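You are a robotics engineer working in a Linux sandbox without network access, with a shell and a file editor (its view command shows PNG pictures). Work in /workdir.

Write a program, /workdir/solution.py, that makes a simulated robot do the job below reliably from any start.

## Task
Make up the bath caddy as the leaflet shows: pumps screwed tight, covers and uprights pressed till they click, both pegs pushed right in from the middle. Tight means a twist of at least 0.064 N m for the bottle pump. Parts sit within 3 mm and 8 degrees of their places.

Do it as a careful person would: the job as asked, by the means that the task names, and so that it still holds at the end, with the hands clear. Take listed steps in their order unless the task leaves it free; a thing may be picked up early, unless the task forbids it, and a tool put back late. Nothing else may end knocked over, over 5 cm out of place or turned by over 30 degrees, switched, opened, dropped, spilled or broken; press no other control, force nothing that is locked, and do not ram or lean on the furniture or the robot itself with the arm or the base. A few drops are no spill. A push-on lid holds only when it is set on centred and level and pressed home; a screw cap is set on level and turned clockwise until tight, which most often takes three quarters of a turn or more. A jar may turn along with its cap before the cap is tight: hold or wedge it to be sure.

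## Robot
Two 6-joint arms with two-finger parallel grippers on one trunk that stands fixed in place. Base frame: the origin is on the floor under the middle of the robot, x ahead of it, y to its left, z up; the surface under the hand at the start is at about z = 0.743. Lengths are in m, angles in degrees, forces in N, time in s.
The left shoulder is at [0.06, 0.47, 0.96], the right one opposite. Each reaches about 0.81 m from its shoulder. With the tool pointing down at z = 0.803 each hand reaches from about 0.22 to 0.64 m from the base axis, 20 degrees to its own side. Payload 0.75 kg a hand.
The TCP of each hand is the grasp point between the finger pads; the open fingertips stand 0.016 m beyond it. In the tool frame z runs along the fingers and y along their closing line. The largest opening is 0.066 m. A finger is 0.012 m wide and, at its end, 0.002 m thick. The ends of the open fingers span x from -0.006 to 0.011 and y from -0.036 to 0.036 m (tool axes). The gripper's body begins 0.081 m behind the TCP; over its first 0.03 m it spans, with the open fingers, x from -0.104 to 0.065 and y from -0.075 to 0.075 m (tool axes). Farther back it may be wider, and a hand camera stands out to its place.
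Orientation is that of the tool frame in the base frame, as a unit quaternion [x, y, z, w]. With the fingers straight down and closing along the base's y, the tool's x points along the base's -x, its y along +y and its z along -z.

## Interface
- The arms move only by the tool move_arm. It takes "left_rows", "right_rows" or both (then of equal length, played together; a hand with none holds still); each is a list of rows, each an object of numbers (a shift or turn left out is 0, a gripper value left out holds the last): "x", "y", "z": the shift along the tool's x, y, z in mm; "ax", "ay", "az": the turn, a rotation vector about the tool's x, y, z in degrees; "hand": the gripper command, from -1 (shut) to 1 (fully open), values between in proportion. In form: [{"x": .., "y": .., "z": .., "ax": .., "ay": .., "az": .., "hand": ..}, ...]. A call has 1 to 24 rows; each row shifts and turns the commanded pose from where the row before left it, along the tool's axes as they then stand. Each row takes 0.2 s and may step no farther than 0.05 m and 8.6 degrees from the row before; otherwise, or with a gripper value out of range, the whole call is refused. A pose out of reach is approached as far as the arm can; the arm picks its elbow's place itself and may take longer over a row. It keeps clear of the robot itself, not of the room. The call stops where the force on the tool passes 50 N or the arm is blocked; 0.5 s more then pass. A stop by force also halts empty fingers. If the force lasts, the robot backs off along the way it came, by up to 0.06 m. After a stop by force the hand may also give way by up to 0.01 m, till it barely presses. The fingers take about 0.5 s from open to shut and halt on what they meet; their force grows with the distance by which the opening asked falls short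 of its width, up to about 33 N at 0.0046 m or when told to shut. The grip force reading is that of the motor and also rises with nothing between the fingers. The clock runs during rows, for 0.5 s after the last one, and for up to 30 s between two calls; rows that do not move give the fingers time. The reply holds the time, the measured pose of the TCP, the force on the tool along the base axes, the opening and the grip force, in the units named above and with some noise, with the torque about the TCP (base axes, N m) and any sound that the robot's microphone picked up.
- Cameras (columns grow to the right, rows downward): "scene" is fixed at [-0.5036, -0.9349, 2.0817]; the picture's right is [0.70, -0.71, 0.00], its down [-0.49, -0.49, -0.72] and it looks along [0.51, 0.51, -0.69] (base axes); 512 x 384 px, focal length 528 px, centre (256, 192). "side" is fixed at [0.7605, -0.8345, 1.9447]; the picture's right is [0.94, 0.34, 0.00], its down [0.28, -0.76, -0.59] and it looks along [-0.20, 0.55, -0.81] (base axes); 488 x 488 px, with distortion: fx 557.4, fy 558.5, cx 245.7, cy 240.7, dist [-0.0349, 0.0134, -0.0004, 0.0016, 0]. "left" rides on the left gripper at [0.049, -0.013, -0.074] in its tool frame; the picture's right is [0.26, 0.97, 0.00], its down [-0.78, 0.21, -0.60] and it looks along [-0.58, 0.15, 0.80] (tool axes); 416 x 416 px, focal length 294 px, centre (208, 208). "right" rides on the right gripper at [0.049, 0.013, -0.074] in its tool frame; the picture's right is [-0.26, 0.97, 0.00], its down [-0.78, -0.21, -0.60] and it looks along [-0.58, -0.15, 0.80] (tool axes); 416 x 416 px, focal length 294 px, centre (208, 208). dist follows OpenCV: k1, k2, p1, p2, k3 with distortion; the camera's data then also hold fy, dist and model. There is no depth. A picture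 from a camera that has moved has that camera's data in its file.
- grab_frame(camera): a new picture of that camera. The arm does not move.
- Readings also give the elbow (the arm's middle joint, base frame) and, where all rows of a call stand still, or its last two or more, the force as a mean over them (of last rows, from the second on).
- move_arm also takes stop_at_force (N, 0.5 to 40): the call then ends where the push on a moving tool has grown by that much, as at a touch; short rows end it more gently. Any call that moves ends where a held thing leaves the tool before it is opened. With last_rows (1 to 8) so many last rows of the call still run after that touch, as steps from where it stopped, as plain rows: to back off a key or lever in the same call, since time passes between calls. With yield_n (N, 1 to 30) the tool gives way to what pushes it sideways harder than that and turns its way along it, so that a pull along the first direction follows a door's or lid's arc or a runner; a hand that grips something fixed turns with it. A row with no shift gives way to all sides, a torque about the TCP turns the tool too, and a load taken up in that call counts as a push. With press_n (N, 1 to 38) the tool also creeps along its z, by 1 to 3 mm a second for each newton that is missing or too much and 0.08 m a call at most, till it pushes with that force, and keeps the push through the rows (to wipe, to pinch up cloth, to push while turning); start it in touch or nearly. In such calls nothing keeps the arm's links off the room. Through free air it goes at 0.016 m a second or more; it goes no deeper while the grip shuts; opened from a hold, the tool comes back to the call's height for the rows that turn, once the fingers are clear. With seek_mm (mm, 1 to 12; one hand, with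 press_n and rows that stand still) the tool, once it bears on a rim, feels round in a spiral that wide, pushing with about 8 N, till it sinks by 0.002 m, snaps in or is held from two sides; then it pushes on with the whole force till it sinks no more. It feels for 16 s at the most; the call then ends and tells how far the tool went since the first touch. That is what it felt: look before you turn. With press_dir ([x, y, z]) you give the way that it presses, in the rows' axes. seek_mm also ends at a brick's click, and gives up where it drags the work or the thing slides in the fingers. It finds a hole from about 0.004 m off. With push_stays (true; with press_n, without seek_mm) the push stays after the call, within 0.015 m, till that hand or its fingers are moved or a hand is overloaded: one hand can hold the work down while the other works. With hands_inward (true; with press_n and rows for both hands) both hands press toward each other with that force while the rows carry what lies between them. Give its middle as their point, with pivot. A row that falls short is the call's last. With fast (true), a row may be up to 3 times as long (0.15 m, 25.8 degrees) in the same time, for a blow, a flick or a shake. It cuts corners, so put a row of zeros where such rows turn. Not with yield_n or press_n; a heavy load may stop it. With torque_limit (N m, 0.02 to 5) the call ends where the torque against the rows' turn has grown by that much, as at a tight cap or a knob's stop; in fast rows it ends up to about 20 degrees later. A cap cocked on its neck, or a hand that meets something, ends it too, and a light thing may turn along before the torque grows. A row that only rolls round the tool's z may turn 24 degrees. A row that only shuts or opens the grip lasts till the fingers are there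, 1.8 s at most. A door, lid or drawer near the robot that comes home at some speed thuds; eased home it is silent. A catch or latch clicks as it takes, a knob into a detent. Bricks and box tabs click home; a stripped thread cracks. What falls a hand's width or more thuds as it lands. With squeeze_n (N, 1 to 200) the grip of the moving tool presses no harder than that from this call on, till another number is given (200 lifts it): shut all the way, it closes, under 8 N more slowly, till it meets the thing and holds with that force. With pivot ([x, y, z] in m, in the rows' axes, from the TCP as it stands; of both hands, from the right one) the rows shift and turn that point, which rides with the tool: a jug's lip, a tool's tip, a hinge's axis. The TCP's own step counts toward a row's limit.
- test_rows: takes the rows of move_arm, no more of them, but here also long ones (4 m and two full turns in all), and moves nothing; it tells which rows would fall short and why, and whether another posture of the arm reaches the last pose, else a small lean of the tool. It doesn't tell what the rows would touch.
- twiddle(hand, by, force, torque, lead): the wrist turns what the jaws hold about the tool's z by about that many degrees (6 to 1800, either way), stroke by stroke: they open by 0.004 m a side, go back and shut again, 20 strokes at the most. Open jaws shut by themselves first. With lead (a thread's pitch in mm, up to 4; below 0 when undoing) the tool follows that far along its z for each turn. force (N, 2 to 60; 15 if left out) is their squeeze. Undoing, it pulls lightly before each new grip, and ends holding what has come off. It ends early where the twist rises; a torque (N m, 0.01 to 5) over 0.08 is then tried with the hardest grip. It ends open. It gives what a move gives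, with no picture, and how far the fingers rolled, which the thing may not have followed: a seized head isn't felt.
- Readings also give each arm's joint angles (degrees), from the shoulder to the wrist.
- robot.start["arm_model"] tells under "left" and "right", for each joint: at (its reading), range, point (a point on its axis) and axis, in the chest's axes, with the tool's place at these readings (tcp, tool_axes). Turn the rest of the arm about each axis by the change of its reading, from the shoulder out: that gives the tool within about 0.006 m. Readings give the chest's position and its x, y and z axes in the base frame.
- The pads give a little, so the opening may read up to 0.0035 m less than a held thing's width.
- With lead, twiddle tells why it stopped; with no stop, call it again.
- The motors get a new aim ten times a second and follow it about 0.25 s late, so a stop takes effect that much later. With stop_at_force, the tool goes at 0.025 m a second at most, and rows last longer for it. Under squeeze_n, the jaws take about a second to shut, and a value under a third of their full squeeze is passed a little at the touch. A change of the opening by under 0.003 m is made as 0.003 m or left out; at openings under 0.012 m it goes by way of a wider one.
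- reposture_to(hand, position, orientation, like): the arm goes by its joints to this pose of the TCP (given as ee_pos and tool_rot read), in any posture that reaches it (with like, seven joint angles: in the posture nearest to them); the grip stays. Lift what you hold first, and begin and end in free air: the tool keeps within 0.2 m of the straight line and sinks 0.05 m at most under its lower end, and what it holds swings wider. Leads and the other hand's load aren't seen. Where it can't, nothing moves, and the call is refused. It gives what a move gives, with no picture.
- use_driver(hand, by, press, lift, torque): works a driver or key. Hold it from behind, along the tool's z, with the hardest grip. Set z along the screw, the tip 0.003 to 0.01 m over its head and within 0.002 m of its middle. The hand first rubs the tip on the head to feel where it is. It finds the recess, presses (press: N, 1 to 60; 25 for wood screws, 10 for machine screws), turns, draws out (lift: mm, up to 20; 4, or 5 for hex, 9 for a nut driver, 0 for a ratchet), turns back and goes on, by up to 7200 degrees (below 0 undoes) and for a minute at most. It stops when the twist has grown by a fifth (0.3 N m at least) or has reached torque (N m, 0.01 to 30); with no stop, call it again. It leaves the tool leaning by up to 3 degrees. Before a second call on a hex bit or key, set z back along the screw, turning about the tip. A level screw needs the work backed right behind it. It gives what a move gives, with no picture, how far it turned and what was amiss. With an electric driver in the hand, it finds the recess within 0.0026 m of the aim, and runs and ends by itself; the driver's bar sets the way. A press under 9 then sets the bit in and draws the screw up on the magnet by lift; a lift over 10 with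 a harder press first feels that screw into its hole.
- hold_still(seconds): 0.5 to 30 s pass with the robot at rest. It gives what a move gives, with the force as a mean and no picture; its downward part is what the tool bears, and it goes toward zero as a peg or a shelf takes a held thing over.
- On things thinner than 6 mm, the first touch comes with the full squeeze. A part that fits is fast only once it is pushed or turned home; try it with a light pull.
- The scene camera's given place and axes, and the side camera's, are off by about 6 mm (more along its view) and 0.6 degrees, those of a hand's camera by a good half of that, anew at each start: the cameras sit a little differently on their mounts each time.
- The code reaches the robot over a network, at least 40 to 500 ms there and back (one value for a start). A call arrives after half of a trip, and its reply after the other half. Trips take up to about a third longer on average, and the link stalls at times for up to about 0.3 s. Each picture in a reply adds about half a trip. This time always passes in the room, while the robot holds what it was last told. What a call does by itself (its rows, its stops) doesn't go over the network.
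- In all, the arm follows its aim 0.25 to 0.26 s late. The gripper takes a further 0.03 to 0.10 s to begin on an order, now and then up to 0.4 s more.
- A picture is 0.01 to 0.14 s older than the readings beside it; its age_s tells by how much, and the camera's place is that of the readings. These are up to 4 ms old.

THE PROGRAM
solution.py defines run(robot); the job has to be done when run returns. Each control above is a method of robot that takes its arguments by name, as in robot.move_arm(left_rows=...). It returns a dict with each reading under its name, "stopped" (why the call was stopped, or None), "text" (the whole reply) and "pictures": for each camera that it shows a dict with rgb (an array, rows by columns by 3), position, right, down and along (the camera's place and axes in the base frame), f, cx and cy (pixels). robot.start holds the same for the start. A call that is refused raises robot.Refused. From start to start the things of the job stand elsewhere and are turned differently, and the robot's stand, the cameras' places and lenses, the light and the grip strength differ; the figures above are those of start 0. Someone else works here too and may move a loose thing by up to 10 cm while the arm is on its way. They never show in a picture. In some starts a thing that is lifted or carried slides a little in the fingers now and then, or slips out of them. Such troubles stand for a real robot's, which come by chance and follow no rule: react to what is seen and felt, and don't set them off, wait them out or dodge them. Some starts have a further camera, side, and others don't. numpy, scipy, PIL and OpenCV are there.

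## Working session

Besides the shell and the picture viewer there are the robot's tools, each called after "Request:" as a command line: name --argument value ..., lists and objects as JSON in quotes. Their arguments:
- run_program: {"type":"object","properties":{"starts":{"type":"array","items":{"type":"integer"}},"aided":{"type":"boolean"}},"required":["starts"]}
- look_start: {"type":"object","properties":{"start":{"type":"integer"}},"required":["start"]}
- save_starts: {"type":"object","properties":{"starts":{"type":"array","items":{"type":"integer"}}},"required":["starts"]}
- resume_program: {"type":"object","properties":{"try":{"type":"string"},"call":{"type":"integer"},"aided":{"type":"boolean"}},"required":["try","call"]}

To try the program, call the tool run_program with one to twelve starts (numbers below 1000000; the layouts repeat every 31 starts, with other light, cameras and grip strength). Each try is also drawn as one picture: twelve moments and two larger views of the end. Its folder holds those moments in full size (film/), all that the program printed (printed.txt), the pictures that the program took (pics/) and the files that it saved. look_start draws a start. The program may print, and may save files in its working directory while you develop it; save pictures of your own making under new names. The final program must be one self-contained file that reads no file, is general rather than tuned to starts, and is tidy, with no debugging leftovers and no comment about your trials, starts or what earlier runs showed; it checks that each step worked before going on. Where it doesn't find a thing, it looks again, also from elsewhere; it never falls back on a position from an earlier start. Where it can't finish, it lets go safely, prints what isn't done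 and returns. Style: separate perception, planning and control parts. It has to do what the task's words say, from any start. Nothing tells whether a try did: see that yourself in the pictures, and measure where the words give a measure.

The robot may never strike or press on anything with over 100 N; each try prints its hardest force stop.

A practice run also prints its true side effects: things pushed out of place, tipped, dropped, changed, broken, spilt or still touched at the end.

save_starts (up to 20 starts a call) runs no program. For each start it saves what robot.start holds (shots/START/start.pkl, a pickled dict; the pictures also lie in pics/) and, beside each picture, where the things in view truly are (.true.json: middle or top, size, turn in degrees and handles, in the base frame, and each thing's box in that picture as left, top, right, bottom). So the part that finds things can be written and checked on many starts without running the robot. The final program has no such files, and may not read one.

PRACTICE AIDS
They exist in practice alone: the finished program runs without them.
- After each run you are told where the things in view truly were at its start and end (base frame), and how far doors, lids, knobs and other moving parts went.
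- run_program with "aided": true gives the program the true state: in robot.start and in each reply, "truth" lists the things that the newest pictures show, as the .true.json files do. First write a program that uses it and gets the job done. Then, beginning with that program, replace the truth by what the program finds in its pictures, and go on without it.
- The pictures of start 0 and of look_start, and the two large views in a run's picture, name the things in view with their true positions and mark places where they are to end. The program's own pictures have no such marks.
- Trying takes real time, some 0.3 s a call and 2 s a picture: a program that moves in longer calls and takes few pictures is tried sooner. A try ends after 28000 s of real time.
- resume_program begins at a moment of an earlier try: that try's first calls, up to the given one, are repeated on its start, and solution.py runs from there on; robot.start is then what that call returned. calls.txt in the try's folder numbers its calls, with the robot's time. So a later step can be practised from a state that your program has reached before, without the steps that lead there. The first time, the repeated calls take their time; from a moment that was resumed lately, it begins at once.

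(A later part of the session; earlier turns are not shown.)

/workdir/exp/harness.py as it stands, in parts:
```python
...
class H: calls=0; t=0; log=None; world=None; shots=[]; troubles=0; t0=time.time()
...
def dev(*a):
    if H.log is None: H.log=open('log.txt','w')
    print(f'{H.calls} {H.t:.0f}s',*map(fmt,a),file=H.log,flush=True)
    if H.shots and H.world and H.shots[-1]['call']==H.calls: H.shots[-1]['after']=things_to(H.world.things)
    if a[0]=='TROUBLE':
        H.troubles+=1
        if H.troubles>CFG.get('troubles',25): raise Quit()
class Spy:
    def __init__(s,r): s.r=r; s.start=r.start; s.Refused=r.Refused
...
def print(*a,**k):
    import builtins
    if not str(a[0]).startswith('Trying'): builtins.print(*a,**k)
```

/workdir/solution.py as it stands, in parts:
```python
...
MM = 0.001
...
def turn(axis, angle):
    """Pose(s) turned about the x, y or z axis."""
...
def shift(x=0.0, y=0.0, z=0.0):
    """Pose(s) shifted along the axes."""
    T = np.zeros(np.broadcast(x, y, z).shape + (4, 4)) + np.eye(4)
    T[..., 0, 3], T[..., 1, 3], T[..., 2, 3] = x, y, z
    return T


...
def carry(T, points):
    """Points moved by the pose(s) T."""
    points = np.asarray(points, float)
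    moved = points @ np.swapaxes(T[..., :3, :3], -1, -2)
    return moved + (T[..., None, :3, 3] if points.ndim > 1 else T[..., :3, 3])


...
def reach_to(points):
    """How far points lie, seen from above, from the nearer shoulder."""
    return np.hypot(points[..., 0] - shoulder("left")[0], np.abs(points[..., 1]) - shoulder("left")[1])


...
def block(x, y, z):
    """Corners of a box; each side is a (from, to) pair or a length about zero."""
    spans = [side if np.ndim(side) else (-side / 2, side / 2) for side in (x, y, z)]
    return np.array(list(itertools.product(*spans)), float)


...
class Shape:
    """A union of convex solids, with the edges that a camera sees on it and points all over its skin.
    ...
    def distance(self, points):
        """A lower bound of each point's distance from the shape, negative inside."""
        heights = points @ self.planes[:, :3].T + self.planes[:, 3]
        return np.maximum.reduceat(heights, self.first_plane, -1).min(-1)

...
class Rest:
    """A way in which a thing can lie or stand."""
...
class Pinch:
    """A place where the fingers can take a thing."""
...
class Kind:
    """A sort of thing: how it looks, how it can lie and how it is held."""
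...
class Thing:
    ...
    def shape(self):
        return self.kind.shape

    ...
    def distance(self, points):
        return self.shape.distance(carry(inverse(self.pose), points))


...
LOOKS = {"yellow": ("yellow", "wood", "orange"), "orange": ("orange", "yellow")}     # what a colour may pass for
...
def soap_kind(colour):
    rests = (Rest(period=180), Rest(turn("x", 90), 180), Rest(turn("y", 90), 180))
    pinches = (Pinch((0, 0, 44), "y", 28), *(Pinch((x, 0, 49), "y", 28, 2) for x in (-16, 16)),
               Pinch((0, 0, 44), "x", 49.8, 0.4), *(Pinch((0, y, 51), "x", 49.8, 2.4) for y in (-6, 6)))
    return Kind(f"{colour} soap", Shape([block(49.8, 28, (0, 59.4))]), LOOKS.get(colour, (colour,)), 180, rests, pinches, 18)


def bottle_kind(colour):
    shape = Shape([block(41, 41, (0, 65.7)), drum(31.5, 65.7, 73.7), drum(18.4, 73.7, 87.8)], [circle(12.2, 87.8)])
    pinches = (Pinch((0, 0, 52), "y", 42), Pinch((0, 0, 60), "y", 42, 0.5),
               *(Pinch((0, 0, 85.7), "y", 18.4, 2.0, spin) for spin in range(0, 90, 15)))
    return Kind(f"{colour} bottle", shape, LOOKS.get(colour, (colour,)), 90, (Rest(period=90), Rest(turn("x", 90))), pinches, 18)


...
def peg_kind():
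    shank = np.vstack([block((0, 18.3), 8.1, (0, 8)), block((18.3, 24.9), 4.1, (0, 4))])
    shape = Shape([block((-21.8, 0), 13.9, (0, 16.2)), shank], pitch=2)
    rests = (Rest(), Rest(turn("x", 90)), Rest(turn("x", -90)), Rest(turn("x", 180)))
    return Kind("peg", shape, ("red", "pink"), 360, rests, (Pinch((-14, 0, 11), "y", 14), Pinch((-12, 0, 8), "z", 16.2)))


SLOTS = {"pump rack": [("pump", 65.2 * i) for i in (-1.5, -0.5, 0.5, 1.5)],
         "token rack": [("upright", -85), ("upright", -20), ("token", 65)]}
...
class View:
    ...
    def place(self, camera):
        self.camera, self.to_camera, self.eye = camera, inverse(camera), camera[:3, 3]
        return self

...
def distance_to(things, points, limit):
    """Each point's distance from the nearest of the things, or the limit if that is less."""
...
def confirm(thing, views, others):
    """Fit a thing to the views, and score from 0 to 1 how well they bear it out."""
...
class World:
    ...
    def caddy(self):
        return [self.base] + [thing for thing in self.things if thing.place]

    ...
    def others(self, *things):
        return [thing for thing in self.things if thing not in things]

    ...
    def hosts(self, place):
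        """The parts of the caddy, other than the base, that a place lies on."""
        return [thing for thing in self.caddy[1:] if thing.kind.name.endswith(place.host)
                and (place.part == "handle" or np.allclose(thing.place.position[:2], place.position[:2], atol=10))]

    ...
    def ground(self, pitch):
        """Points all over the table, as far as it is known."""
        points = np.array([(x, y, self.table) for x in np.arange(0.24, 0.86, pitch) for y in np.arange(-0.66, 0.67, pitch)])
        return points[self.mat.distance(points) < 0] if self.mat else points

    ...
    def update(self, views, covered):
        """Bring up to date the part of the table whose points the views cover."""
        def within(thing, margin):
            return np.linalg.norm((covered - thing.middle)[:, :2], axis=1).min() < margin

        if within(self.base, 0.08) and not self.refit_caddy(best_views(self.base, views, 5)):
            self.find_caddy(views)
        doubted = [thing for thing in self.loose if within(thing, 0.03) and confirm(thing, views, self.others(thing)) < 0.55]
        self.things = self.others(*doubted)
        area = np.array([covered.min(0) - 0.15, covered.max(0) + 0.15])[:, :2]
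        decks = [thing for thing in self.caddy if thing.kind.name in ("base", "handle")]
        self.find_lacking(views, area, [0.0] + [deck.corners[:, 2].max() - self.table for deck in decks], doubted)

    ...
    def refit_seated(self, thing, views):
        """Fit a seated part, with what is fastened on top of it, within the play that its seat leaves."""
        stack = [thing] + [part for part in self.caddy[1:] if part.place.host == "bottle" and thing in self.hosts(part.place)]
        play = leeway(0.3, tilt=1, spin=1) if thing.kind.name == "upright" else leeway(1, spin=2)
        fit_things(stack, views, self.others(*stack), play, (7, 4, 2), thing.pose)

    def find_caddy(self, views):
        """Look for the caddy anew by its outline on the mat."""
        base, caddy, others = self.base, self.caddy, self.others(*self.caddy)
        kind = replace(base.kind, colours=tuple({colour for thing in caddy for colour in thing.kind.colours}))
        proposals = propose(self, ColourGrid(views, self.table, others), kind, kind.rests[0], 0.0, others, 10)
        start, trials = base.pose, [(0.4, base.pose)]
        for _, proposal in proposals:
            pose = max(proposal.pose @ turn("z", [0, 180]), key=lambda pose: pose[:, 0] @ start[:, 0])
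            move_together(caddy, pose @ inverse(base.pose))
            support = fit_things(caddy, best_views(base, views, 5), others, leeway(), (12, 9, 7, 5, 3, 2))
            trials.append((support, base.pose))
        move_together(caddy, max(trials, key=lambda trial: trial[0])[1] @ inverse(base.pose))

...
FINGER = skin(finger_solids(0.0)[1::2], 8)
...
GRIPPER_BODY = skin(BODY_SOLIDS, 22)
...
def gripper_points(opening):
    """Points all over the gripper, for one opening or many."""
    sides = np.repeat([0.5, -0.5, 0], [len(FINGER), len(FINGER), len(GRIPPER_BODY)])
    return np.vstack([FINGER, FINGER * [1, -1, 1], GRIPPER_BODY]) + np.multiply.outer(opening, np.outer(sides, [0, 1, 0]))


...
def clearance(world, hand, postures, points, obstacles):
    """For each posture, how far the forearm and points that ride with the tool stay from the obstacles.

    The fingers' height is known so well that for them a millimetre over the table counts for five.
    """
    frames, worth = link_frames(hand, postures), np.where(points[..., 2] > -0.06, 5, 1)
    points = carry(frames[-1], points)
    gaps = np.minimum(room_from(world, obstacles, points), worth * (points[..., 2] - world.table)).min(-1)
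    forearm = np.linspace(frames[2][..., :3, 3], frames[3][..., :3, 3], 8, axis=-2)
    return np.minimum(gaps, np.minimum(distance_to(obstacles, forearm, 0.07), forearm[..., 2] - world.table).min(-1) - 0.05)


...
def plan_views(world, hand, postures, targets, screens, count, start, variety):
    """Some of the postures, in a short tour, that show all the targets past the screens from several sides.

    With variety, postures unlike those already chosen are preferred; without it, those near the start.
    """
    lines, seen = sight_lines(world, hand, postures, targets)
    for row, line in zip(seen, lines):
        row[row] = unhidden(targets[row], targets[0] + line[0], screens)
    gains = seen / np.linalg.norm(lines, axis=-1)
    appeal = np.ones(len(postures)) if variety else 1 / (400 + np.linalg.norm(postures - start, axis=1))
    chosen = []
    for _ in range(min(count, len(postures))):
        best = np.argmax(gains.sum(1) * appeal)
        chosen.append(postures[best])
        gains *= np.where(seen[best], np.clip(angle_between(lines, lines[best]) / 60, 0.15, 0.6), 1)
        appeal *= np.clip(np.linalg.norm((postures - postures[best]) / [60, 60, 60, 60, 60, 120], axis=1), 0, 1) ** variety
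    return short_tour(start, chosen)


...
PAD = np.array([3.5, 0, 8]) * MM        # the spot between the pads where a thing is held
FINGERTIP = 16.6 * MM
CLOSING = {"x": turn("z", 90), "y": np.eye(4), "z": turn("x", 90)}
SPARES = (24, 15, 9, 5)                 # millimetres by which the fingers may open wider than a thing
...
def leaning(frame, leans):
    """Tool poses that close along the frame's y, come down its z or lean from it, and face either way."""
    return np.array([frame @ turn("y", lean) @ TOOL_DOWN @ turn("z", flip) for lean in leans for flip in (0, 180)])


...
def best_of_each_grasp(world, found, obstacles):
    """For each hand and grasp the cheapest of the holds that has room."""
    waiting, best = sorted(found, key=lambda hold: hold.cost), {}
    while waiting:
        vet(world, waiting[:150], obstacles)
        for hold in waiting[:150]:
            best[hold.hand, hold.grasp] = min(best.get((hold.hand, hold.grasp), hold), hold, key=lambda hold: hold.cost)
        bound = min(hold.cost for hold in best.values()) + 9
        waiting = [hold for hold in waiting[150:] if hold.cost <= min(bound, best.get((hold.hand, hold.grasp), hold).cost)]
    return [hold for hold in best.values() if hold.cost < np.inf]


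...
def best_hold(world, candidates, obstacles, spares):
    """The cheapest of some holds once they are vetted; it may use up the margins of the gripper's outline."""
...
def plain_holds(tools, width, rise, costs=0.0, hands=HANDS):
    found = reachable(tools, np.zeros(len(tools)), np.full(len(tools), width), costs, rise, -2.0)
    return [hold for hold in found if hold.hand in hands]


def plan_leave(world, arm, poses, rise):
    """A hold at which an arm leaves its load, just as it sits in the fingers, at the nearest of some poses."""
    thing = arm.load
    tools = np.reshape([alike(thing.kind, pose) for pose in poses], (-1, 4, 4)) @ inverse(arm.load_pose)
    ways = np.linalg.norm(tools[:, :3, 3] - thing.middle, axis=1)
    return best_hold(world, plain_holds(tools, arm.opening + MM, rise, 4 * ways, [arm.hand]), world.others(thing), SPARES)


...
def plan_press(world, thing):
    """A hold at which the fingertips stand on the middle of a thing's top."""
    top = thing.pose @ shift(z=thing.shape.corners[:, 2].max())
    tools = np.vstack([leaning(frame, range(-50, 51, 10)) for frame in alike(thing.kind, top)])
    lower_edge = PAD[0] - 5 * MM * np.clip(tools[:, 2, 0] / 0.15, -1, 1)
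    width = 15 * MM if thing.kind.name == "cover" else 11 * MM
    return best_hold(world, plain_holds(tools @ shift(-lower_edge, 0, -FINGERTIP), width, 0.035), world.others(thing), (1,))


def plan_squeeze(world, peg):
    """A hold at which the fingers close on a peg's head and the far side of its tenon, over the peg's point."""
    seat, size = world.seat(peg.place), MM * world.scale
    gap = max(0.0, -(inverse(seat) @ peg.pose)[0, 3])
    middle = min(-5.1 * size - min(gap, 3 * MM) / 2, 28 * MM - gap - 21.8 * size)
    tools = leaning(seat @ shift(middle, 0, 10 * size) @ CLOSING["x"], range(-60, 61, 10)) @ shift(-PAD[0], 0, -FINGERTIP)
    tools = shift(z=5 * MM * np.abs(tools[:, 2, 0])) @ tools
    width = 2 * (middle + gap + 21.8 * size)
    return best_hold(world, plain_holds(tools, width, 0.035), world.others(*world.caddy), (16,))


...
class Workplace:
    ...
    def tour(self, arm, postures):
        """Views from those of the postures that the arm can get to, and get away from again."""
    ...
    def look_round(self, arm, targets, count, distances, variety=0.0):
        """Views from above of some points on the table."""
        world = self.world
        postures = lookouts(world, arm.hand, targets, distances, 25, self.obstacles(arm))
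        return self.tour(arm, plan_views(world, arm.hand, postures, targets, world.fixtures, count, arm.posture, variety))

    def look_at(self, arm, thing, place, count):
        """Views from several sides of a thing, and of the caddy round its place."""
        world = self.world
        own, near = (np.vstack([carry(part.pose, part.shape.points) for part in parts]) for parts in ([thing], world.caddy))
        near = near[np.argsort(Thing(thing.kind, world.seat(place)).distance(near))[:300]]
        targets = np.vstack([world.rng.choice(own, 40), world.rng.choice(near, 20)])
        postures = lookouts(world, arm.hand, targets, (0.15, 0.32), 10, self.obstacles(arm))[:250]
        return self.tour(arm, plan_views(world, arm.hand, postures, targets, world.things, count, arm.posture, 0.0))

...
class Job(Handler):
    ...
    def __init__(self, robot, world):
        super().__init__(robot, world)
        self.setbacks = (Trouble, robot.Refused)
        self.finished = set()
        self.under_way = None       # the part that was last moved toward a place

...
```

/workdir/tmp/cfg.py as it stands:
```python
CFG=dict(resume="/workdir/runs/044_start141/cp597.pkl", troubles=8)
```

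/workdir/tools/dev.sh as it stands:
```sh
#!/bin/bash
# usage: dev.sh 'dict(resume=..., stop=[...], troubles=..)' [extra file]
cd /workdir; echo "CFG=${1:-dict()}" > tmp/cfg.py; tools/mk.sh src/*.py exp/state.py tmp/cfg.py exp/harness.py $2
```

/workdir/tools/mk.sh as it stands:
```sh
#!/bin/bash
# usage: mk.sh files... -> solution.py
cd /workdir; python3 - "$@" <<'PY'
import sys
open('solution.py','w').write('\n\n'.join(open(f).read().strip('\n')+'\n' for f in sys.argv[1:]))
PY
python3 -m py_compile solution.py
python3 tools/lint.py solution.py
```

```bash
cd /workdir && cat src/44_detect.py src/40_views.py
```

```text
# ======================================================================================================
# Perception: finding things
# ======================================================================================================

WORK_AREA = np.array([[0.18, -0.72], [0.92, 0.72]])
CELL = 2.5 * MM
LEVELS = np.array([5, 12, 21, 33, 46, 58, 74, 92])


class ColourGrid:
    """For cells on levels over the table, how many views show each colour there."""

    def __init__(self, views, table, known, area=WORK_AREA):
        self.views, self.table, self.corner = views, table, area[0]
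        self.screens = [carry(thing.pose, corners) for thing in known for corners in thing.shape.solids]
        self.size = tuple(int(n) for n in (area[1] - area[0]) / CELL)
        self._counts = {}

    def counts(self, height):
        if height not in self._counts:
            counts = np.zeros((len(LABELS), self.size[0] * self.size[1]), np.uint8)
            for view in self.views:
                flat = flatten(view, view.labels, self.corner, self.size, CELL, self.table + height, cv2.INTER_NEAREST)
                self._blank_hidden(flat, view.eye, self.table + height)
                cells = np.flatnonzero(flat)
                counts[flat.flat[cells], cells] += 1
            self._counts[height] = counts.reshape(len(LABELS), *self.size[::-1])
        return self._counts[height]

    def _blank_hidden(self, flat, eye, z):
        for corners in self.screens:
            if corners[:, 2].max() > z:
                stretch = (eye[2] - z) / np.maximum(eye[2] - np.maximum(corners[:, 2:], z), 0.04)
                shadow = (eye[:2] + (corners[:, :2] - eye[:2]) * stretch - self.corner) / CELL
                cv2.fillConvexPoly(flat, cv2.convexHull(shadow.round().astype(np.int32)), 0)

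    def share(self, colours, height):
        counts = self.counts(height)
        matching = counts[[LABELS.index(colour) for colour in colours]].sum(0, dtype=np.float32)
        return matching / (counts.sum(0, dtype=np.float32) + 0.7)

    def filled(self, colours, height):
        """How likely each cell lies inside something of these colours: no view sees the mat through it."""
        return self.share(colours, height) * np.clip(1 - 2.5 * self.share(["mat"], height), 0, 1)


def find_mat(grid):
    """The mat, as a tall block that has everything on the table inside it."""
    mask = cv2.morphologyEx(np.uint8(grid.share(["mat"], 0.0) > 0.6), cv2.MORPH_OPEN, np.ones((7, 7)))
    patches, _ = ndimage.label(cv2.dilate(mask, np.ones((9, 9))))
    patches *= mask
    sizes = np.bincount(patches.ravel())
    cells = np.argwhere((sizes[patches] > sizes[1:].max() / 4) & (patches > 0))[:, ::-1]
    centre, size, yaw = cv2.minAreaRect(np.float32(cells * CELL + grid.corner))
    return solid("mat", block(*np.array(size) / MM, 2000), pose=shift(*centre, grid.table) @ turn("z", yaw))


def find_leaflet(grid):
    """The leaflet on its stand: its white foot meets the mat along a line, and no mat shows behind that."""
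    mat = grid.share(["mat"], 9 * MM)
    paper = 2 * grid.share(["white"], 9 * MM) - grid.share(TINTS, 9 * MM)
    paper[:, :int((0.55 - grid.corner[0]) / CELL)] = 0
    cells = (np.stack(np.meshgrid(np.arange(101), np.arange(221), 0), -1)[:, :, 0] - [50, 110, 0]) * CELL
    best, leaflet = 0.35, []
    for yaw, width in itertools.product(range(-18, 19), np.arange(0.37, 0.475, 0.01)):
        back, along, _ = np.moveaxis(carry(turn("z", -yaw), cells), -1, 0)
        behind = (back > 0) & (back < 0.11) & (np.abs(along) < width / 2)
        foot = np.where(behind, 1, -1) * (np.abs(back) < 0.02) * (np.abs(along) < 0.26)
        scores = sum(cv2.matchTemplate(layer, np.float32(pattern / np.abs(pattern).sum()), cv2.TM_CCORR)
                     for layer, pattern in ((paper, foot), (-mat, behind)))
        _, score, _, corner = cv2.minMaxLoc(scores)
        if score > best:
            best, pose = score, shift(*(np.add(corner, (50, 110)) * CELL + grid.corner), grid.table) @ turn("z", yaw)
            board = np.vstack([block((-3, 200), width / MM + 15, (0, 1)), block((165, 200), width / MM + 15, (329, 330))])
            leaflet = [(board, pose)]
    find_leaflet.best = best #DEV
    return [solid("leaflet", board, pose=pose) for board, pose in leaflet]


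def resting_pose(kind, rest, scale):
    """The pose of a thing that rests with its middle over the origin."""
    corners = carry(rest.attitude, kind.shape.corners)
    return shift(*-corners.mean(0)[:2], rest.lift * MM * scale - corners[:, 2].min()) @ rest.attitude


@functools.cache
def stencil(kind, rest, scale):
    """Points inside and just around a resting thing on a few levels, with weights that sum to zero."""
    to_thing = inverse(resting_pose(kind, rest, scale))
    rng = np.random.default_rng(0)
    corners = carry(inverse(to_thing), kind.shape.corners)
    spots = rng.uniform(corners.min(0)[:2] - 0.012, corners.max(0)[:2] + 0.012, (4000, 2))
    heights = [h * MM * scale for h in LEVELS if h > rest.hidden and h * MM * scale < corners[:, 2].max()]
    gaps = np.array([kind.shape.distance(carry(to_thing, np.c_[spots, np.full(len(spots), h)])) for h in heights])
    beside = np.minimum.accumulate(gaps[::-1])[::-1]
    used = np.unique(np.linspace(0, len(heights) - 1, 3).round().astype(int))
    rows = []
    for sign, zone in ((1, gaps[used] < 0), (-1, (beside[used] > 0.002) & (beside[used] < 0.01))):
        level, spot = rng.permutation(np.argwhere(zone))[:90].T
        rows.append(np.c_[spots[spot], level, np.full(len(spot), sign / len(spot))])
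    return [heights[i] for i in used], np.vstack(rows)


def propose(world, grid, kind, rest, floor, taken, count):
    """The likeliest places of a thing that rests in a given way, by its colours in the grid."""
    heights, points = stencil(kind, rest, world.scale)
    filled = np.array([grid.filled(kind.colours, floor + height) for height in heights])
    for layer, height in zip(filled, heights):
        j, i = np.nonzero(layer > 0.1)
        cells = np.c_[np.c_[i, j] * CELL + grid.corner, np.full(len(i), grid.table + floor + height)]
        layer[j, i] *= (distance_to(taken, cells, 0.002) > 0.001) & (world.mat.distance(cells) < 0) & (reach_to(cells) < 0.83)
    stride = 2 if kind.shape.radius > 0.08 else 1
    seeds = np.argwhere(cv2.blur(filled.max(0), (5, 5))[::stride, ::stride] > 0.25) * stride
    if not len(seeds):
        return []
    pad = int(np.linalg.norm(points[:, :2], axis=1).max() / CELL) + 2
    filled = np.pad(filled, ((0, 0), (pad, pad), (pad, pad)))
    strides = np.array(filled.strides) // filled.itemsize
    yaws = np.linspace(0, rest.period, max(1, round(rest.period * pad / 200)), endpoint=False)
    scores = np.zeros((len(yaws), len(seeds)), np.float32)
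    for row, yaw in zip(scores, yaws):
        spots = (points[:, :2] @ turn("z", yaw)[:2, :2].T / CELL).round()
        offsets = np.c_[points[:, 2], spots[:, ::-1] + pad].astype(int) @ strides
        row[:] = filled.ravel()[(seeds @ strides[1:])[:, None] + offsets] @ points[:, 3].astype(np.float32)
    proposals = []
    while len(proposals) < count and scores.max() > 0.12:
        y, s = np.unravel_index(scores.argmax(), scores.shape)
        place = shift(*seeds[s, ::-1] * CELL + grid.corner, grid.table + floor) @ turn("z", yaws[y])
        proposals.append((scores[y, s], Thing(kind, place @ resting_pose(kind, rest, world.scale), rest)))
        alike = np.abs(wrap(yaws - yaws[y], rest.period or 360)) < 20
        apart = np.linalg.norm(seeds - seeds[s], axis=1) * CELL
        scores[np.ix_(alike, apart < max(0.012, 0.15 * pad * CELL))] = 0
        scores[:, apart < 0.06] *= 0.88
    return proposals


def racked(world, kind):
    """The things of a kind that the racks' slots could hold, whichever way round the racks are."""
    return [Thing(kind, rack.pose @ shift(x * MM * world.scale) @ resting_pose(kind, rest, world.scale), rest)
            for rack in world.fixtures
            for x in {x * s for name, x in SLOTS.get(rack.kind.name, ()) for s in (-1, 1) if name == kind.name}
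            for rest in kind.rests if rest.hidden]


def distance_to(things, points, limit):
    """Each point's distance from the nearest of the things, or the limit if that is less."""
    flat = points.reshape(-1, 3)
    gaps, columns = np.full(len(flat), float(limit)), np.ascontiguousarray(flat.T)
    least, most = columns.min(1, initial=np.inf), columns.max(1, initial=-np.inf)
    for thing in things:
        corners = thing.corners
        low, high = corners.min(0) - limit, corners.max(0) + limit
        if np.all((low < most) & (high > least)):
            near = np.flatnonzero(columns[2] < high[2])
            for axis in (1, 0):
                values = columns[axis, near]
                near = near[(values > low[axis]) & (values < high[axis])]
            for chunk in np.split(near, np.arange(5000, len(near), 5000)) if len(near) else ():
                gaps[chunk] = np.minimum(gaps[chunk], thing.distance(flat[chunk]))
    return gaps.reshape(points.shape[:-1])


def colour_support(thing, views, others):
    """The shares of a thing's pictured body that show its own colours, and that show the mat."""
    core = carry(thing.pose, thing.shape.core)
    labels = np.concatenate([sample(view.labels, view.project(core), cv2.INTER_NEAREST)
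                             * unhidden(core, view.eye, others) for view in views])
    shares = np.bincount(labels, minlength=len(LABELS)) / max(np.count_nonzero(labels), 1)
    return sum(shares[LABELS.index(colour)] for colour in thing.kind.colours), shares[LABELS.index("mat")]


def confirm(thing, views, others):
    """Fit a thing to the views, and score from 0 to 1 how well they bear it out."""
    views = best_views(thing, views, 7)
    thing.score = 0.0
    if not views:
        return 0.0
    spread = leeway() if thing.rest.firm else leeway(10, 1, 4)
    before, edges = 0.25, fit_things([thing], views, others, spread, (7, 4, 2))
    while edges > before + 0.03:
        before, edges = edges, fit_things([thing], views, others, spread, (4, 3, 2))
    if edges > 0.4:
        edges = fit_lengthwise(thing, views, others, spread)
    own, mat = colour_support(thing, views, others)
    thing.score = edges * min(1.0, 0.3 + own / 0.6) * max(0.0, 1 - mat)
    return thing.score


def streakiness(cover, views, others):
    """How uneven the shades are across a cover's bottom end: its open end shows the streaks inside."""
    radius, outward = cover.shape.corners[:, 0].max(), -cover.pose[:3, 2]
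    disc = carry(cover.pose, np.vstack([circle(0.52 * radius * ring, 0, 6 * ring) for ring in (1, 2, 3)]))
    spreads, weights = [0.108], [1.0]
    for view in views:
        sight = view.eye - cover.pose[:3, 3]
        if unit(sight) @ outward > 0.25 and view.room_at(disc).min() > 1 and unhidden(disc, view.eye, others).all():
            spreads.append(log_colour(sample(view.image, view.project(disc)))[:, 2].std())
            weights.append((sight @ outward / (sight @ sight)) ** 2)
    return np.average(spreads, weights=weights)


def end_for_end(thing):
    """The pose of a thing turned over within its own outline."""
    return thing.pose @ about(thing.shape.middle, turn("x", 180))


def better_way_round(thing, views, others):
    """The thing, or the same turned end for end if the views bear that out better."""
    if thing.kind.name == "cover" and thing.rest.period:
        turned = Thing(thing.kind, end_for_end(thing), thing.rest, thing.score)
        return max(thing, turned, key=lambda cover: streakiness(cover, views, others))
    turned = Thing(thing.kind, about(thing.middle, turn("z", 180)) @ thing.pose, thing.rest)
    return turned if thing.rest.period == 360 and confirm(turned, views, others) > thing.score else thing


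def overlaps(thing, others):
    return np.mean(distance_to(others, carry(thing.pose, thing.shape.core), 0.0) < -MM) > 0.3


def detect(world, grid, kind, count, others, floors, hints):
    """Up to count things of a kind in the grid's views, apart from the others; the hints are tried first."""
    proposals = [proposal for floor in floors for rest in kind.rests
                 for proposal in propose(world, grid, kind, rest, floor, others, 20 + 5 * count)]
    proposals = hints + racked(world, kind) + [thing for _, thing in sorted(proposals, key=lambda pair: -pair[0])]
    rivals = [other for other in others if other is not world.base and kind.name not in dict(SLOTS.get(other.kind.name, ()))]
    tried, found = [], []
    while proposals and len(tried) < 25 + 15 * count and sum(thing.score > 0.6 for thing in found) < count:
        for thing in proposals[:4 + 5 * count]:
            confirm(thing, grid.views, others)
            tried.append(thing)
        del proposals[:4 + 5 * count]
        found = []
        for thing in sorted(tried, key=lambda thing: -thing.score):
            if thing.score > 0.3 and len(found) < count and not overlaps(thing, rivals + found):
                found.append(thing)
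    world.runner_up = max([t.score for t in tried if not overlaps(t, found)], default=0) #DEV
    return [better_way_round(thing, grid.views, others) for thing in found]
# ======================================================================================================
# Perception: pictures, and fitting models to their edges
# ======================================================================================================

# Tints: log red over green and log blue over green, against grey; and log brightness, against the mat.
# The mat's own tints are against its colour.
TINTS = {
    "mat": [(-0.03, 0.01, 0), (0.01, -0.02, -0.38), (-0.01, 0, -0.8)],
    "white": [(0.05, -0.03, 0.73), (0.01, -0.01, 0.37), (0.06, -0.1, -0.29)],
    "black": [(0.04, -0.01, -0.42), (-0.01, 0.03, -0.97)],
    "wood": [(0.18, -0.3, 0.64), (0.17, -0.49, 0.21), (0.15, -0.33, -0.38)],
    "brown": [(0.26, -0.18, -0.16), (0.17, -0.08, -0.97)],
    "orange": [(0.43, -0.49, 0.27), (0.49, -1.08, -0.03), (0.47, -0.51, -0.29)],
    "red": [(0.69, -0.27, -0.08), (0.87, -0.26, -0.65)],
    "yellow": [(0.26, -1.0, 0), (0.22, -1.68, -0.21)],
    "green": [(-0.2, -0.39, -0.31)],
    "pink": [(0.39, 0.07, 0.21)],
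    "blue": [(-0.13, 0.35, -0.23), (-0.34, 0.55, -0.67)],
}
LABELS = ["unseen", *TINTS]
TINT_WEIGHT = np.float32([1.0, 0.86, 0.15])


def log_colour(rgb):
    return np.log(rgb.astype(np.float32) + 12) @ np.float32([[1, -1, 0], [0, -1, 1], [1 / 3] * 3]).T


def sample(image, pixels, method=cv2.INTER_LINEAR):
    """The image's values at an array of (column, row) places."""
    flat = pixels.reshape(len(pixels), -1, 2).astype(np.float32)
    return cv2.remap(image, flat, None, method).reshape(pixels.shape[:-1] + image.shape[2:])


class View:
    """One picture of a hand's camera, with the camera's place."""

    def __init__(self, picture, hand, motors, opening):
        self.image = cv2.GaussianBlur(np.asarray(picture["rgb"], np.uint8), (0, 0), 0.6)
        self.focal, self.centre = picture["f"], np.array([picture["cx"], picture["cy"]]) - 0.5
        self.hand, self.motors, self.opening = hand, motors, opening
        self.labels = None

    def locate(self, calibration):
        """Place the camera by its arm's calibration, and note how far each pixel is from the fingers."""
        free = np.zeros(self.image.shape[:2], np.uint8)
        free[1:-1, 1:-1] = 1
        self.place(calibration.mount)
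        for corners in finger_solids(self.opening):
            cv2.fillConvexPoly(free, cv2.convexHull(self.project(corners * MM).round().astype(np.int32)), 0)
        self.room = np.clip(cv2.distanceTransform(free, cv2.DIST_L2, 3) - 3, 0, 255).astype(np.uint8)
        return self.place(calibration.tool(self.motors) @ calibration.mount)

    def place(self, camera):
        self.camera, self.to_camera, self.eye = camera, inverse(camera), camera[:3, 3]
        return self

    def project(self, points):
        local = carry(self.to_camera, points)
        return local[..., :2] / np.maximum(local[..., 2:], 0.004) * self.focal + self.centre

    def room_at(self, points):
        return sample(self.room, self.project(points), cv2.INTER_NEAREST)

    def label(self, mat, grey):
        """Name each pixel's colour, given how the mat and a grey look in this camera."""
        tint = log_colour(self.image) - np.float32(mat)
        on_mat = (np.abs(tint[..., :2]).max(-1) < 0.04) & (self.room > 0)
        if on_mat.mean() > 0.05:
            tint[..., 2] -= np.clip(np.percentile(tint[on_mat, 2], 60), -0.35, 0.35)
        centres = TINT_WEIGHT * np.float32([(grey - mat) * [1, 1, 0] * (name != "mat") + centre
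                                            for name, tints in TINTS.items() for centre in tints])
        owners = np.uint8([LABELS.index(name) for name, tints in TINTS.items() for _ in tints])
        nearness = (tint * TINT_WEIGHT).reshape(-1, 3) @ centres.T - 0.5 * np.sum(centres ** 2, 1)
        self.labels = owners[nearness.argmax(1)].reshape(self.room.shape) * (self.room > 0)
        return self


def reference_colours(views, table):
    """The colours of the bluish mat and of the grey fingers in one camera's pictures of the table."""
    ground = np.array([(x, y, table) for x in np.arange(0.35, 0.75, 0.02) for y in np.arange(-0.5, 0.5, 0.02)])
    colours = np.vstack([log_colour(sample(view.image, view.project(ground)))[view.room_at(ground) > 0]
                         for view in views])
    blueness = colours[:, 1] - colours[:, 0]
    mat = np.median(colours[np.abs(blueness - np.percentile(blueness, 70)) < 0.08], 0)
    return mat, np.median(np.vstack([log_colour(view.image[view.room == 0][::20]) for view in views]), 0)


def unhidden(points, eye, things):
    """Which of the points can be seen from the eye past the things."""
    seen = np.ones(len(points), bool)
    if not len(points):
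        return seen
    points = points + unit(eye - points) * 3.5 * MM
    middle = points.mean(0)
    spread = np.linalg.norm(points - middle, axis=1).max()
    for thing in things:
        offset, sight = thing.middle - middle, unit(eye - middle)
        if np.linalg.norm(offset - sight * max(offset @ sight, 0)) < spread + thing.shape.radius:
            to_thing = inverse(thing.pose)
            seen[seen] = ~thing.shape.hides(carry(to_thing, points[seen]), carry(to_thing, eye))
    return seen


class Edges:
    """The edges that a view shows within some pixels of where a thing's model puts them."""

    def __init__(self, view, thing, others, reach):
        self.view, self.thing = view, thing
        index, outline = thing.shape.edges_facing(carry(inverse(thing.pose), view.eye))
        points = carry(thing.pose, thing.shape.points[index])
        seen = view.room_at(points) > min(reach, 3)
        seen[seen] = unhidden(points[seen], view.eye, [thing] + [other for other in others if other is not thing])
        self.index, self.outline = index[seen], outline[seen]
        self.count = len(self.index)
        if self.count:
            self._search(points[seen], reach)

    def _search(self, points, reach):
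        pixels = self.view.project(points)
        tangents = self.thing.shape.tangents[self.index] @ self.thing.pose[:3, :3].T
        along = unit(self.view.project(points + tangents * MM) - pixels)
        self.across = along[:, ::-1] * [1, -1]
        steps = np.arange(-reach - 1, reach + 1.01, 0.5)
        line = pixels[:, None] + self.across[:, None] * steps[:, None]
        before, on, after = (sample(self.view.image, line + along[:, None] * k).astype(np.float32) for k in (-1, 0, 1))
        profile = (before + on + after) / 3
        slope = np.linalg.norm(profile[:, 2:] - profile[:, :-2], axis=2)
        skew = np.linalg.norm(after - before, axis=2)[:, 2:-2] / 2
        left, centre, right = slope[:, :-2], slope[:, 1:-1], slope[:, 2:]
        peaks = centre * ((centre >= left) & (centre >= right) & (centre > 1.5 * skew))
        best = np.arange(self.count), (peaks / (1 + (steps[2:-2] / reach) ** 2)).argmax(1)
        fine = 0.25 * (left - right)[best] / np.minimum((left - 2 * centre + right)[best], -1e-6)
        self.pixels = pixels + self.across * (steps[2:-2][best[1]] + np.clip(fine, -0.3, 0.3))[:, None]
        self.weight = np.clip((peaks[best] - 3) / 7, 0, 1)

    def linearised(self):
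        """The model's points, the gradients of their pixel positions across the edges, and the misses."""
        view = self.view
        points = carry(self.thing.pose, self.thing.shape.points[self.index])
        local = carry(view.to_camera, points)
        pixels = local[:, :2] / local[:, 2:] * view.focal
        pulls = np.c_[self.across * view.focal, -np.sum(self.across * pixels, 1)] / local[:, 2:]
        return points, pulls @ view.camera[:3, :3].T, np.sum((self.pixels - view.centre - pixels) * self.across, 1)

    def hits(self):
        """For each point, how surely the picture has an edge within a pixel or half a millimetre of it."""
        _, pulls, miss = self.linearised()
        return self.weight * (np.abs(miss) < np.maximum(1.0, 0.6 * MM * np.linalg.norm(pulls, axis=1)))


def find_edges(views, things, others, reach):
    found = (Edges(view, thing, others, reach) for view in views for thing in things)
    return [edges for edges in found if edges.count > 3]


def edge_support(found):
    """The share of the modelled edges that the pictures bear out; outlines count most."""
    if not found:
        return 0.0
    importance = np.concatenate([np.where(edges.outline, 1.0, 0.4) for edges in found])
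    return float(np.concatenate([edges.hits() for edges in found]) @ importance / (importance.sum() + 5))


def robust_step(system, miss, weight, tolerance, spread, so_far):
    """One Gauss-Newton step that discounts outliers; spread is the prior's, so_far the way already gone."""
    step = np.zeros(system.shape[1])
    for slack in (3, 1.5, 1, 1):
        trust = weight / (1 + ((miss - system @ step) / (tolerance * slack)) ** 2)
        normal = system.T @ (system * trust[:, None]) + np.diag(spread ** -2.0)
        step = np.linalg.solve(normal, system.T @ (trust * miss) - so_far / spread ** 2)
    return step


def leeway(across=10.0, up=0.001, tilt=0.001, spin=15.0):
    """Prior spread of a pose: millimetres across and up, degrees of tilt and of spin."""
    return np.r_[np.array([across, across, up]) * MM, np.radians([tilt, tilt, spin])]


def move_together(things, motion):
    """Move things as one body; a round thing alone is not spun about its axis, since no picture shows that."""
    for thing in things:
        pose = screw(unscrew(motion @ thing.pose))
        if len(things) == 1 and not thing.kind.period:
            pose[:3, :3] = (swing(thing.pose[:3, 2], pose[:3, 2]) @ thing.pose)[:3, :3]
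        thing.pose = pose


def fit_things(things, views, others, spread, reaches=(5, 3, 2), frame=None):
    """Move the things, as one body, onto the edges in the views; returns the edges' support.

    The spread holds along and about the axes of the frame, by default an upright one in the first thing's middle.
    """
    frame = shift(*things[0].middle) if frame is None else frame
    so_far, found = np.zeros(6), []
    for reach in reaches:
        found = find_edges(views, things, [*things, *others], reach)
        if not found:
            break
        points, pulls, miss = map(np.concatenate, zip(*(edges.linearised() for edges in found)))
        blur = np.hypot(0.9, 0.4 * MM * np.linalg.norm(pulls, axis=1))
        points, pulls = carry(inverse(frame), points), pulls @ frame[:3, :3] / blur[:, None]
        weight = np.concatenate([edges.weight for edges in found])
        step = robust_step(np.c_[pulls, np.cross(points, pulls)], miss / blur, weight, reach / 4, spread, so_far)
        so_far += step
        move_together(things, frame @ screw(step) @ inverse(frame))
    return edge_support(found)


def best_fit(things, views, others, spread, frame, jolts, handicap, enough=1.0):
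    """Fit things from one jolted start after another until the support is enough, and keep the best fit."""
    start, best = things[0].pose, (-1.0, 0.0, None)
    for jolt in jolts:
        move_together(things, frame @ screw(jolt) @ inverse(frame) @ start @ inverse(things[0].pose))
        support = fit_things(things, views, others, spread, (9, 5, 3, 2), frame)
        best = max(best, (support - handicap * jolt.any(), support, things[0].pose), key=lambda trial: trial[0])
        if best[1] >= enough:
            break
    move_together(things, best[2] @ inverse(things[0].pose))
    return best[1]


def track(things, views, others, spread, scatter, enough, frame=None):
    """Fit things where they are thought to be and, while the support is not enough, from places scattered round."""
    frame = shift(*things[0].middle) if frame is None else frame
    jolts = np.random.default_rng(0).normal(size=(24, 6)) * scatter * np.linspace(0, 1, 24)[:, None] ** 0.3
    return best_fit(things, views, others, spread, frame, jolts, 0.08, enough)


def fit_lengthwise(thing, views, others, spread, handicap=0.015):
    """Fit a thing; if it is long and lies level, also from places along its length, since its sides match anywhere."""
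    extent = np.ptp(thing.shape.corners, axis=0)
    along = thing.pose[:3, extent.argmax()]
    slender = extent.max() > 3 * np.median(extent) and abs(along[2]) < 0.4
    jolts = np.outer((0, 8, -8, 16, -16, 24, -24, 34, -34) if slender else 0, np.r_[along[:2] * MM, np.zeros(4)])
    return best_fit([thing], views, others, spread, shift(*thing.middle), jolts, handicap)


def best_views(thing, views, count):
    """The views that show most of a thing, from close by and from different sides."""
    points = carry(thing.pose, thing.shape.points[::max(1, len(thing.shape.points) // 30)])
    sights = np.array([view.eye for view in views]) - thing.middle
    merit = np.array([np.mean(view.room_at(points) > 1) for view in views]) / np.linalg.norm(sights, axis=1)
    chosen = []
    while len(chosen) < count and merit.max() > 0:
        chosen.append(merit.argmax())
        merit *= np.clip(angle_between(sights, sights[chosen[-1]]) / 25, 0.3, 1)
        merit[chosen[-1]] = 0
    return [views[i] for i in chosen]
```

```bash
cd /workdir && export OMP_NUM_THREADS=1; tools/ed <<'E'
rep('35_','''    return Kind(f"{colour} soap", Shape([block(49.8, 28, (0, 59.4))]), LOOKS.get(colour, (colour,)), 180, rests, pinches, 18)''',
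'''    shape = Shape([block(49.8, 28, (0, 59.4))])
    return Kind(f"{colour} soap", shape, LOOKS.get(colour, (colour,)), 180, rests, pinches, 18)''',
'''    return Kind(f"{colour} bottle", shape, LOOKS.get(colour, (colour,)), 90, (Rest(period=90), Rest(turn("x", 90))), pinches, 18)''',
'''    rests = (Rest(period=90), Rest(turn("x", 90)))
    return Kind(f"{colour} bottle", shape, LOOKS.get(colour, (colour,)), 90, rests, pinches, 18)''',
'''    return Kind("peg", shape, ("red", "pink"), 360, rests, (Pinch((-14, 0, 11), "y", 14), Pinch((-12, 0, 8), "z", 16.2)))''',
'''    pinches = (Pinch((-14, 0, 11), "y", 14), Pinch((-12, 0, 8), "z", 16.2))
    return Kind("peg", shape, ("red", "pink"), 360, rests, pinches)''')
rep('44_','''            board = np.vstack([block((-3, 200), width / MM + 15, (0, 1)), block((165, 200), width / MM + 15, (329, 330))])''',
'''            board = np.vstack([block((front, 200), width / MM + 15, (z, z + 1)) for front, z in ((-3, 0), (165, 329))])''',
'''        layer[j, i] *= (distance_to(taken, cells, 0.002) > 0.001) & (world.mat.distance(cells) < 0) & (reach_to(cells) < 0.83)''',
'''        at_hand = (world.mat.distance(cells) < 0) & (reach_to(cells) < 0.83)
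        layer[j, i] *= at_hand & (distance_to(taken, cells, 0.002) > 0.001)''',
'''    rivals = [other for other in others if other is not world.base and kind.name not in dict(SLOTS.get(other.kind.name, ()))]''',
'''    rivals = [other for other in others
              if other is not world.base and kind.name not in dict(SLOTS.get(other.kind.name, ()))]''')
rep('48_','''        points = np.array([(x, y, self.table) for x in np.arange(0.24, 0.86, pitch) for y in np.arange(-0.66, 0.67, pitch)])''',
'''        points = np.array([(x, y, self.table)
                           for x in np.arange(0.24, 0.86, pitch) for y in np.arange(-0.66, 0.67, pitch)])''',
'''        doubted = [thing for thing in self.loose if within(thing, 0.03) and confirm(thing, views, self.others(thing)) < 0.55]''',
'''        doubted = [thing for thing in self.loose
                   if within(thing, 0.03) and confirm(thing, views, self.others(thing)) < 0.55]''',
'''        stack = [thing] + [part for part in self.caddy[1:] if part.place.host == "bottle" and thing in self.hosts(part.place)]''',
'''        stack = [thing] + [part for part in self.caddy[1:]
                           if part.place.host == "bottle" and thing in self.hosts(part.place)]''',
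'''            trials.append((support, base.pose))
''','''            way = np.linalg.norm((base.pose - start)[:2, 3])
            trials.append((support - 2 * max(way - 0.11, 0), base.pose))        # a long way is unlikely
''')
rep('50_','''    return np.vstack([FINGER, FINGER * [1, -1, 1], GRIPPER_BODY]) + np.multiply.outer(opening, np.outer(sides, [0, 1, 0]))''',
'''    shut = np.vstack([FINGER, FINGER * [1, -1, 1], GRIPPER_BODY])
    return shut + np.multiply.outer(opening, np.outer(sides, [0, 1, 0]))''',
'''    return np.minimum(gaps, np.minimum(distance_to(obstacles, forearm, 0.07), forearm[..., 2] - world.table).min(-1) - 0.05)''',
'''    axis_gaps = np.minimum(distance_to(obstacles, forearm, 0.07), forearm[..., 2] - world.table).min(-1)
    return np.minimum(gaps, axis_gaps - 0.05)''',
'''        appeal *= np.clip(np.linalg.norm((postures - postures[best]) / [60, 60, 60, 60, 60, 120], axis=1), 0, 1) ** variety''',
'''        unlikeness = np.linalg.norm((postures - postures[best]) / [60, 60, 60, 60, 60, 120], axis=1)
        appeal *= np.clip(unlikeness, 0, 1) ** variety''')
rep('54_','''        waiting = [hold for hold in waiting[150:] if hold.cost <= min(bound, best.get((hold.hand, hold.grasp), hold).cost)]''',
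'''        waiting = [hold for hold in waiting[150:]
                   if hold.cost <= min(bound, best.get((hold.hand, hold.grasp), hold).cost)]''',
'''    return best_hold(world, plain_holds(tools, arm.opening + MM, rise, 4 * ways, [arm.hand]), world.others(thing), SPARES)''',
'''    found = plain_holds(tools, arm.opening + MM, rise, 4 * ways, [arm.hand])
    return best_hold(world, found, world.others(thing), SPARES)''',
'''    return best_hold(world, plain_holds(tools @ shift(-lower_edge, 0, -FINGERTIP), width, 0.035), world.others(thing), (1,))''',
'''    found = plain_holds(tools @ shift(-lower_edge, 0, -FINGERTIP), width, 0.035)
    return best_hold(world, found, world.others(thing), (1,))''',
'''    tools = leaning(seat @ shift(middle, 0, 10 * size) @ CLOSING["x"], range(-60, 61, 10)) @ shift(-PAD[0], 0, -FINGERTIP)''',
'''    tips = seat @ shift(middle, 0, 10 * size) @ CLOSING["x"]
    tools = leaning(tips, range(-60, 61, 10)) @ shift(-PAD[0], 0, -FINGERTIP)''')
rep('70_','''        return self.tour(arm, plan_views(world, arm.hand, postures, targets, world.fixtures, count, arm.posture, variety))''',
'''        chosen = plan_views(world, arm.hand, postures, targets, world.fixtures, count, arm.posture, variety)
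        return self.tour(arm, chosen)''',
'''        own, near = (np.vstack([carry(part.pose, part.shape.points) for part in parts]) for parts in ([thing], world.caddy))''',
'''        own = carry(thing.pose, thing.shape.points)
        near = np.vstack([carry(part.pose, part.shape.points) for part in world.caddy])''')
rep('90_','''        self.setbacks = (Trouble, robot.Refused)
''','''        self.setbacks = (Trouble, robot.Refused, ValueError, IndexError)    # the last two: a fit or plan without data
''')
E
grep -v '#DEV' src/*.py -n | awk '{l=$0; sub(/^[^:]*:[0-9]*:/,"",l); if (length(l)>120) print length(l) " " $0}' | sed 's/src\///'; tools/dev.sh 'dict(troubles=14)'; python tools/lint.py solution.py all | head
```

```text
unused local step in blend
unused local normal in __init__
unused local normal in _sample_edges
unused local other in _sample_edges
unused local ground in reference_colours
unused local points in best_views
unused local core in colour_support
unused local radius in streakiness
unused local near_top in seat
unused local height in plan_route
```

```bash
cd /workdir && tools/ed <<'E'
rep('exp/harness.py','''        H.troubles+=1
''','''        H.troubles+=1
        if isinstance(a[1],(ValueError,IndexError)): print(traceback.format_exc()[-600:]); print(traceback.format_exc(),file=H.log,flush=True)
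''')
E
tools/dev.sh 'dict(troubles=14)'; df -h /workdir | tail -1; du -sh runs
```

```text
/dev/vda        252G  7.1G   75G   9% /
5.4G	runs
```

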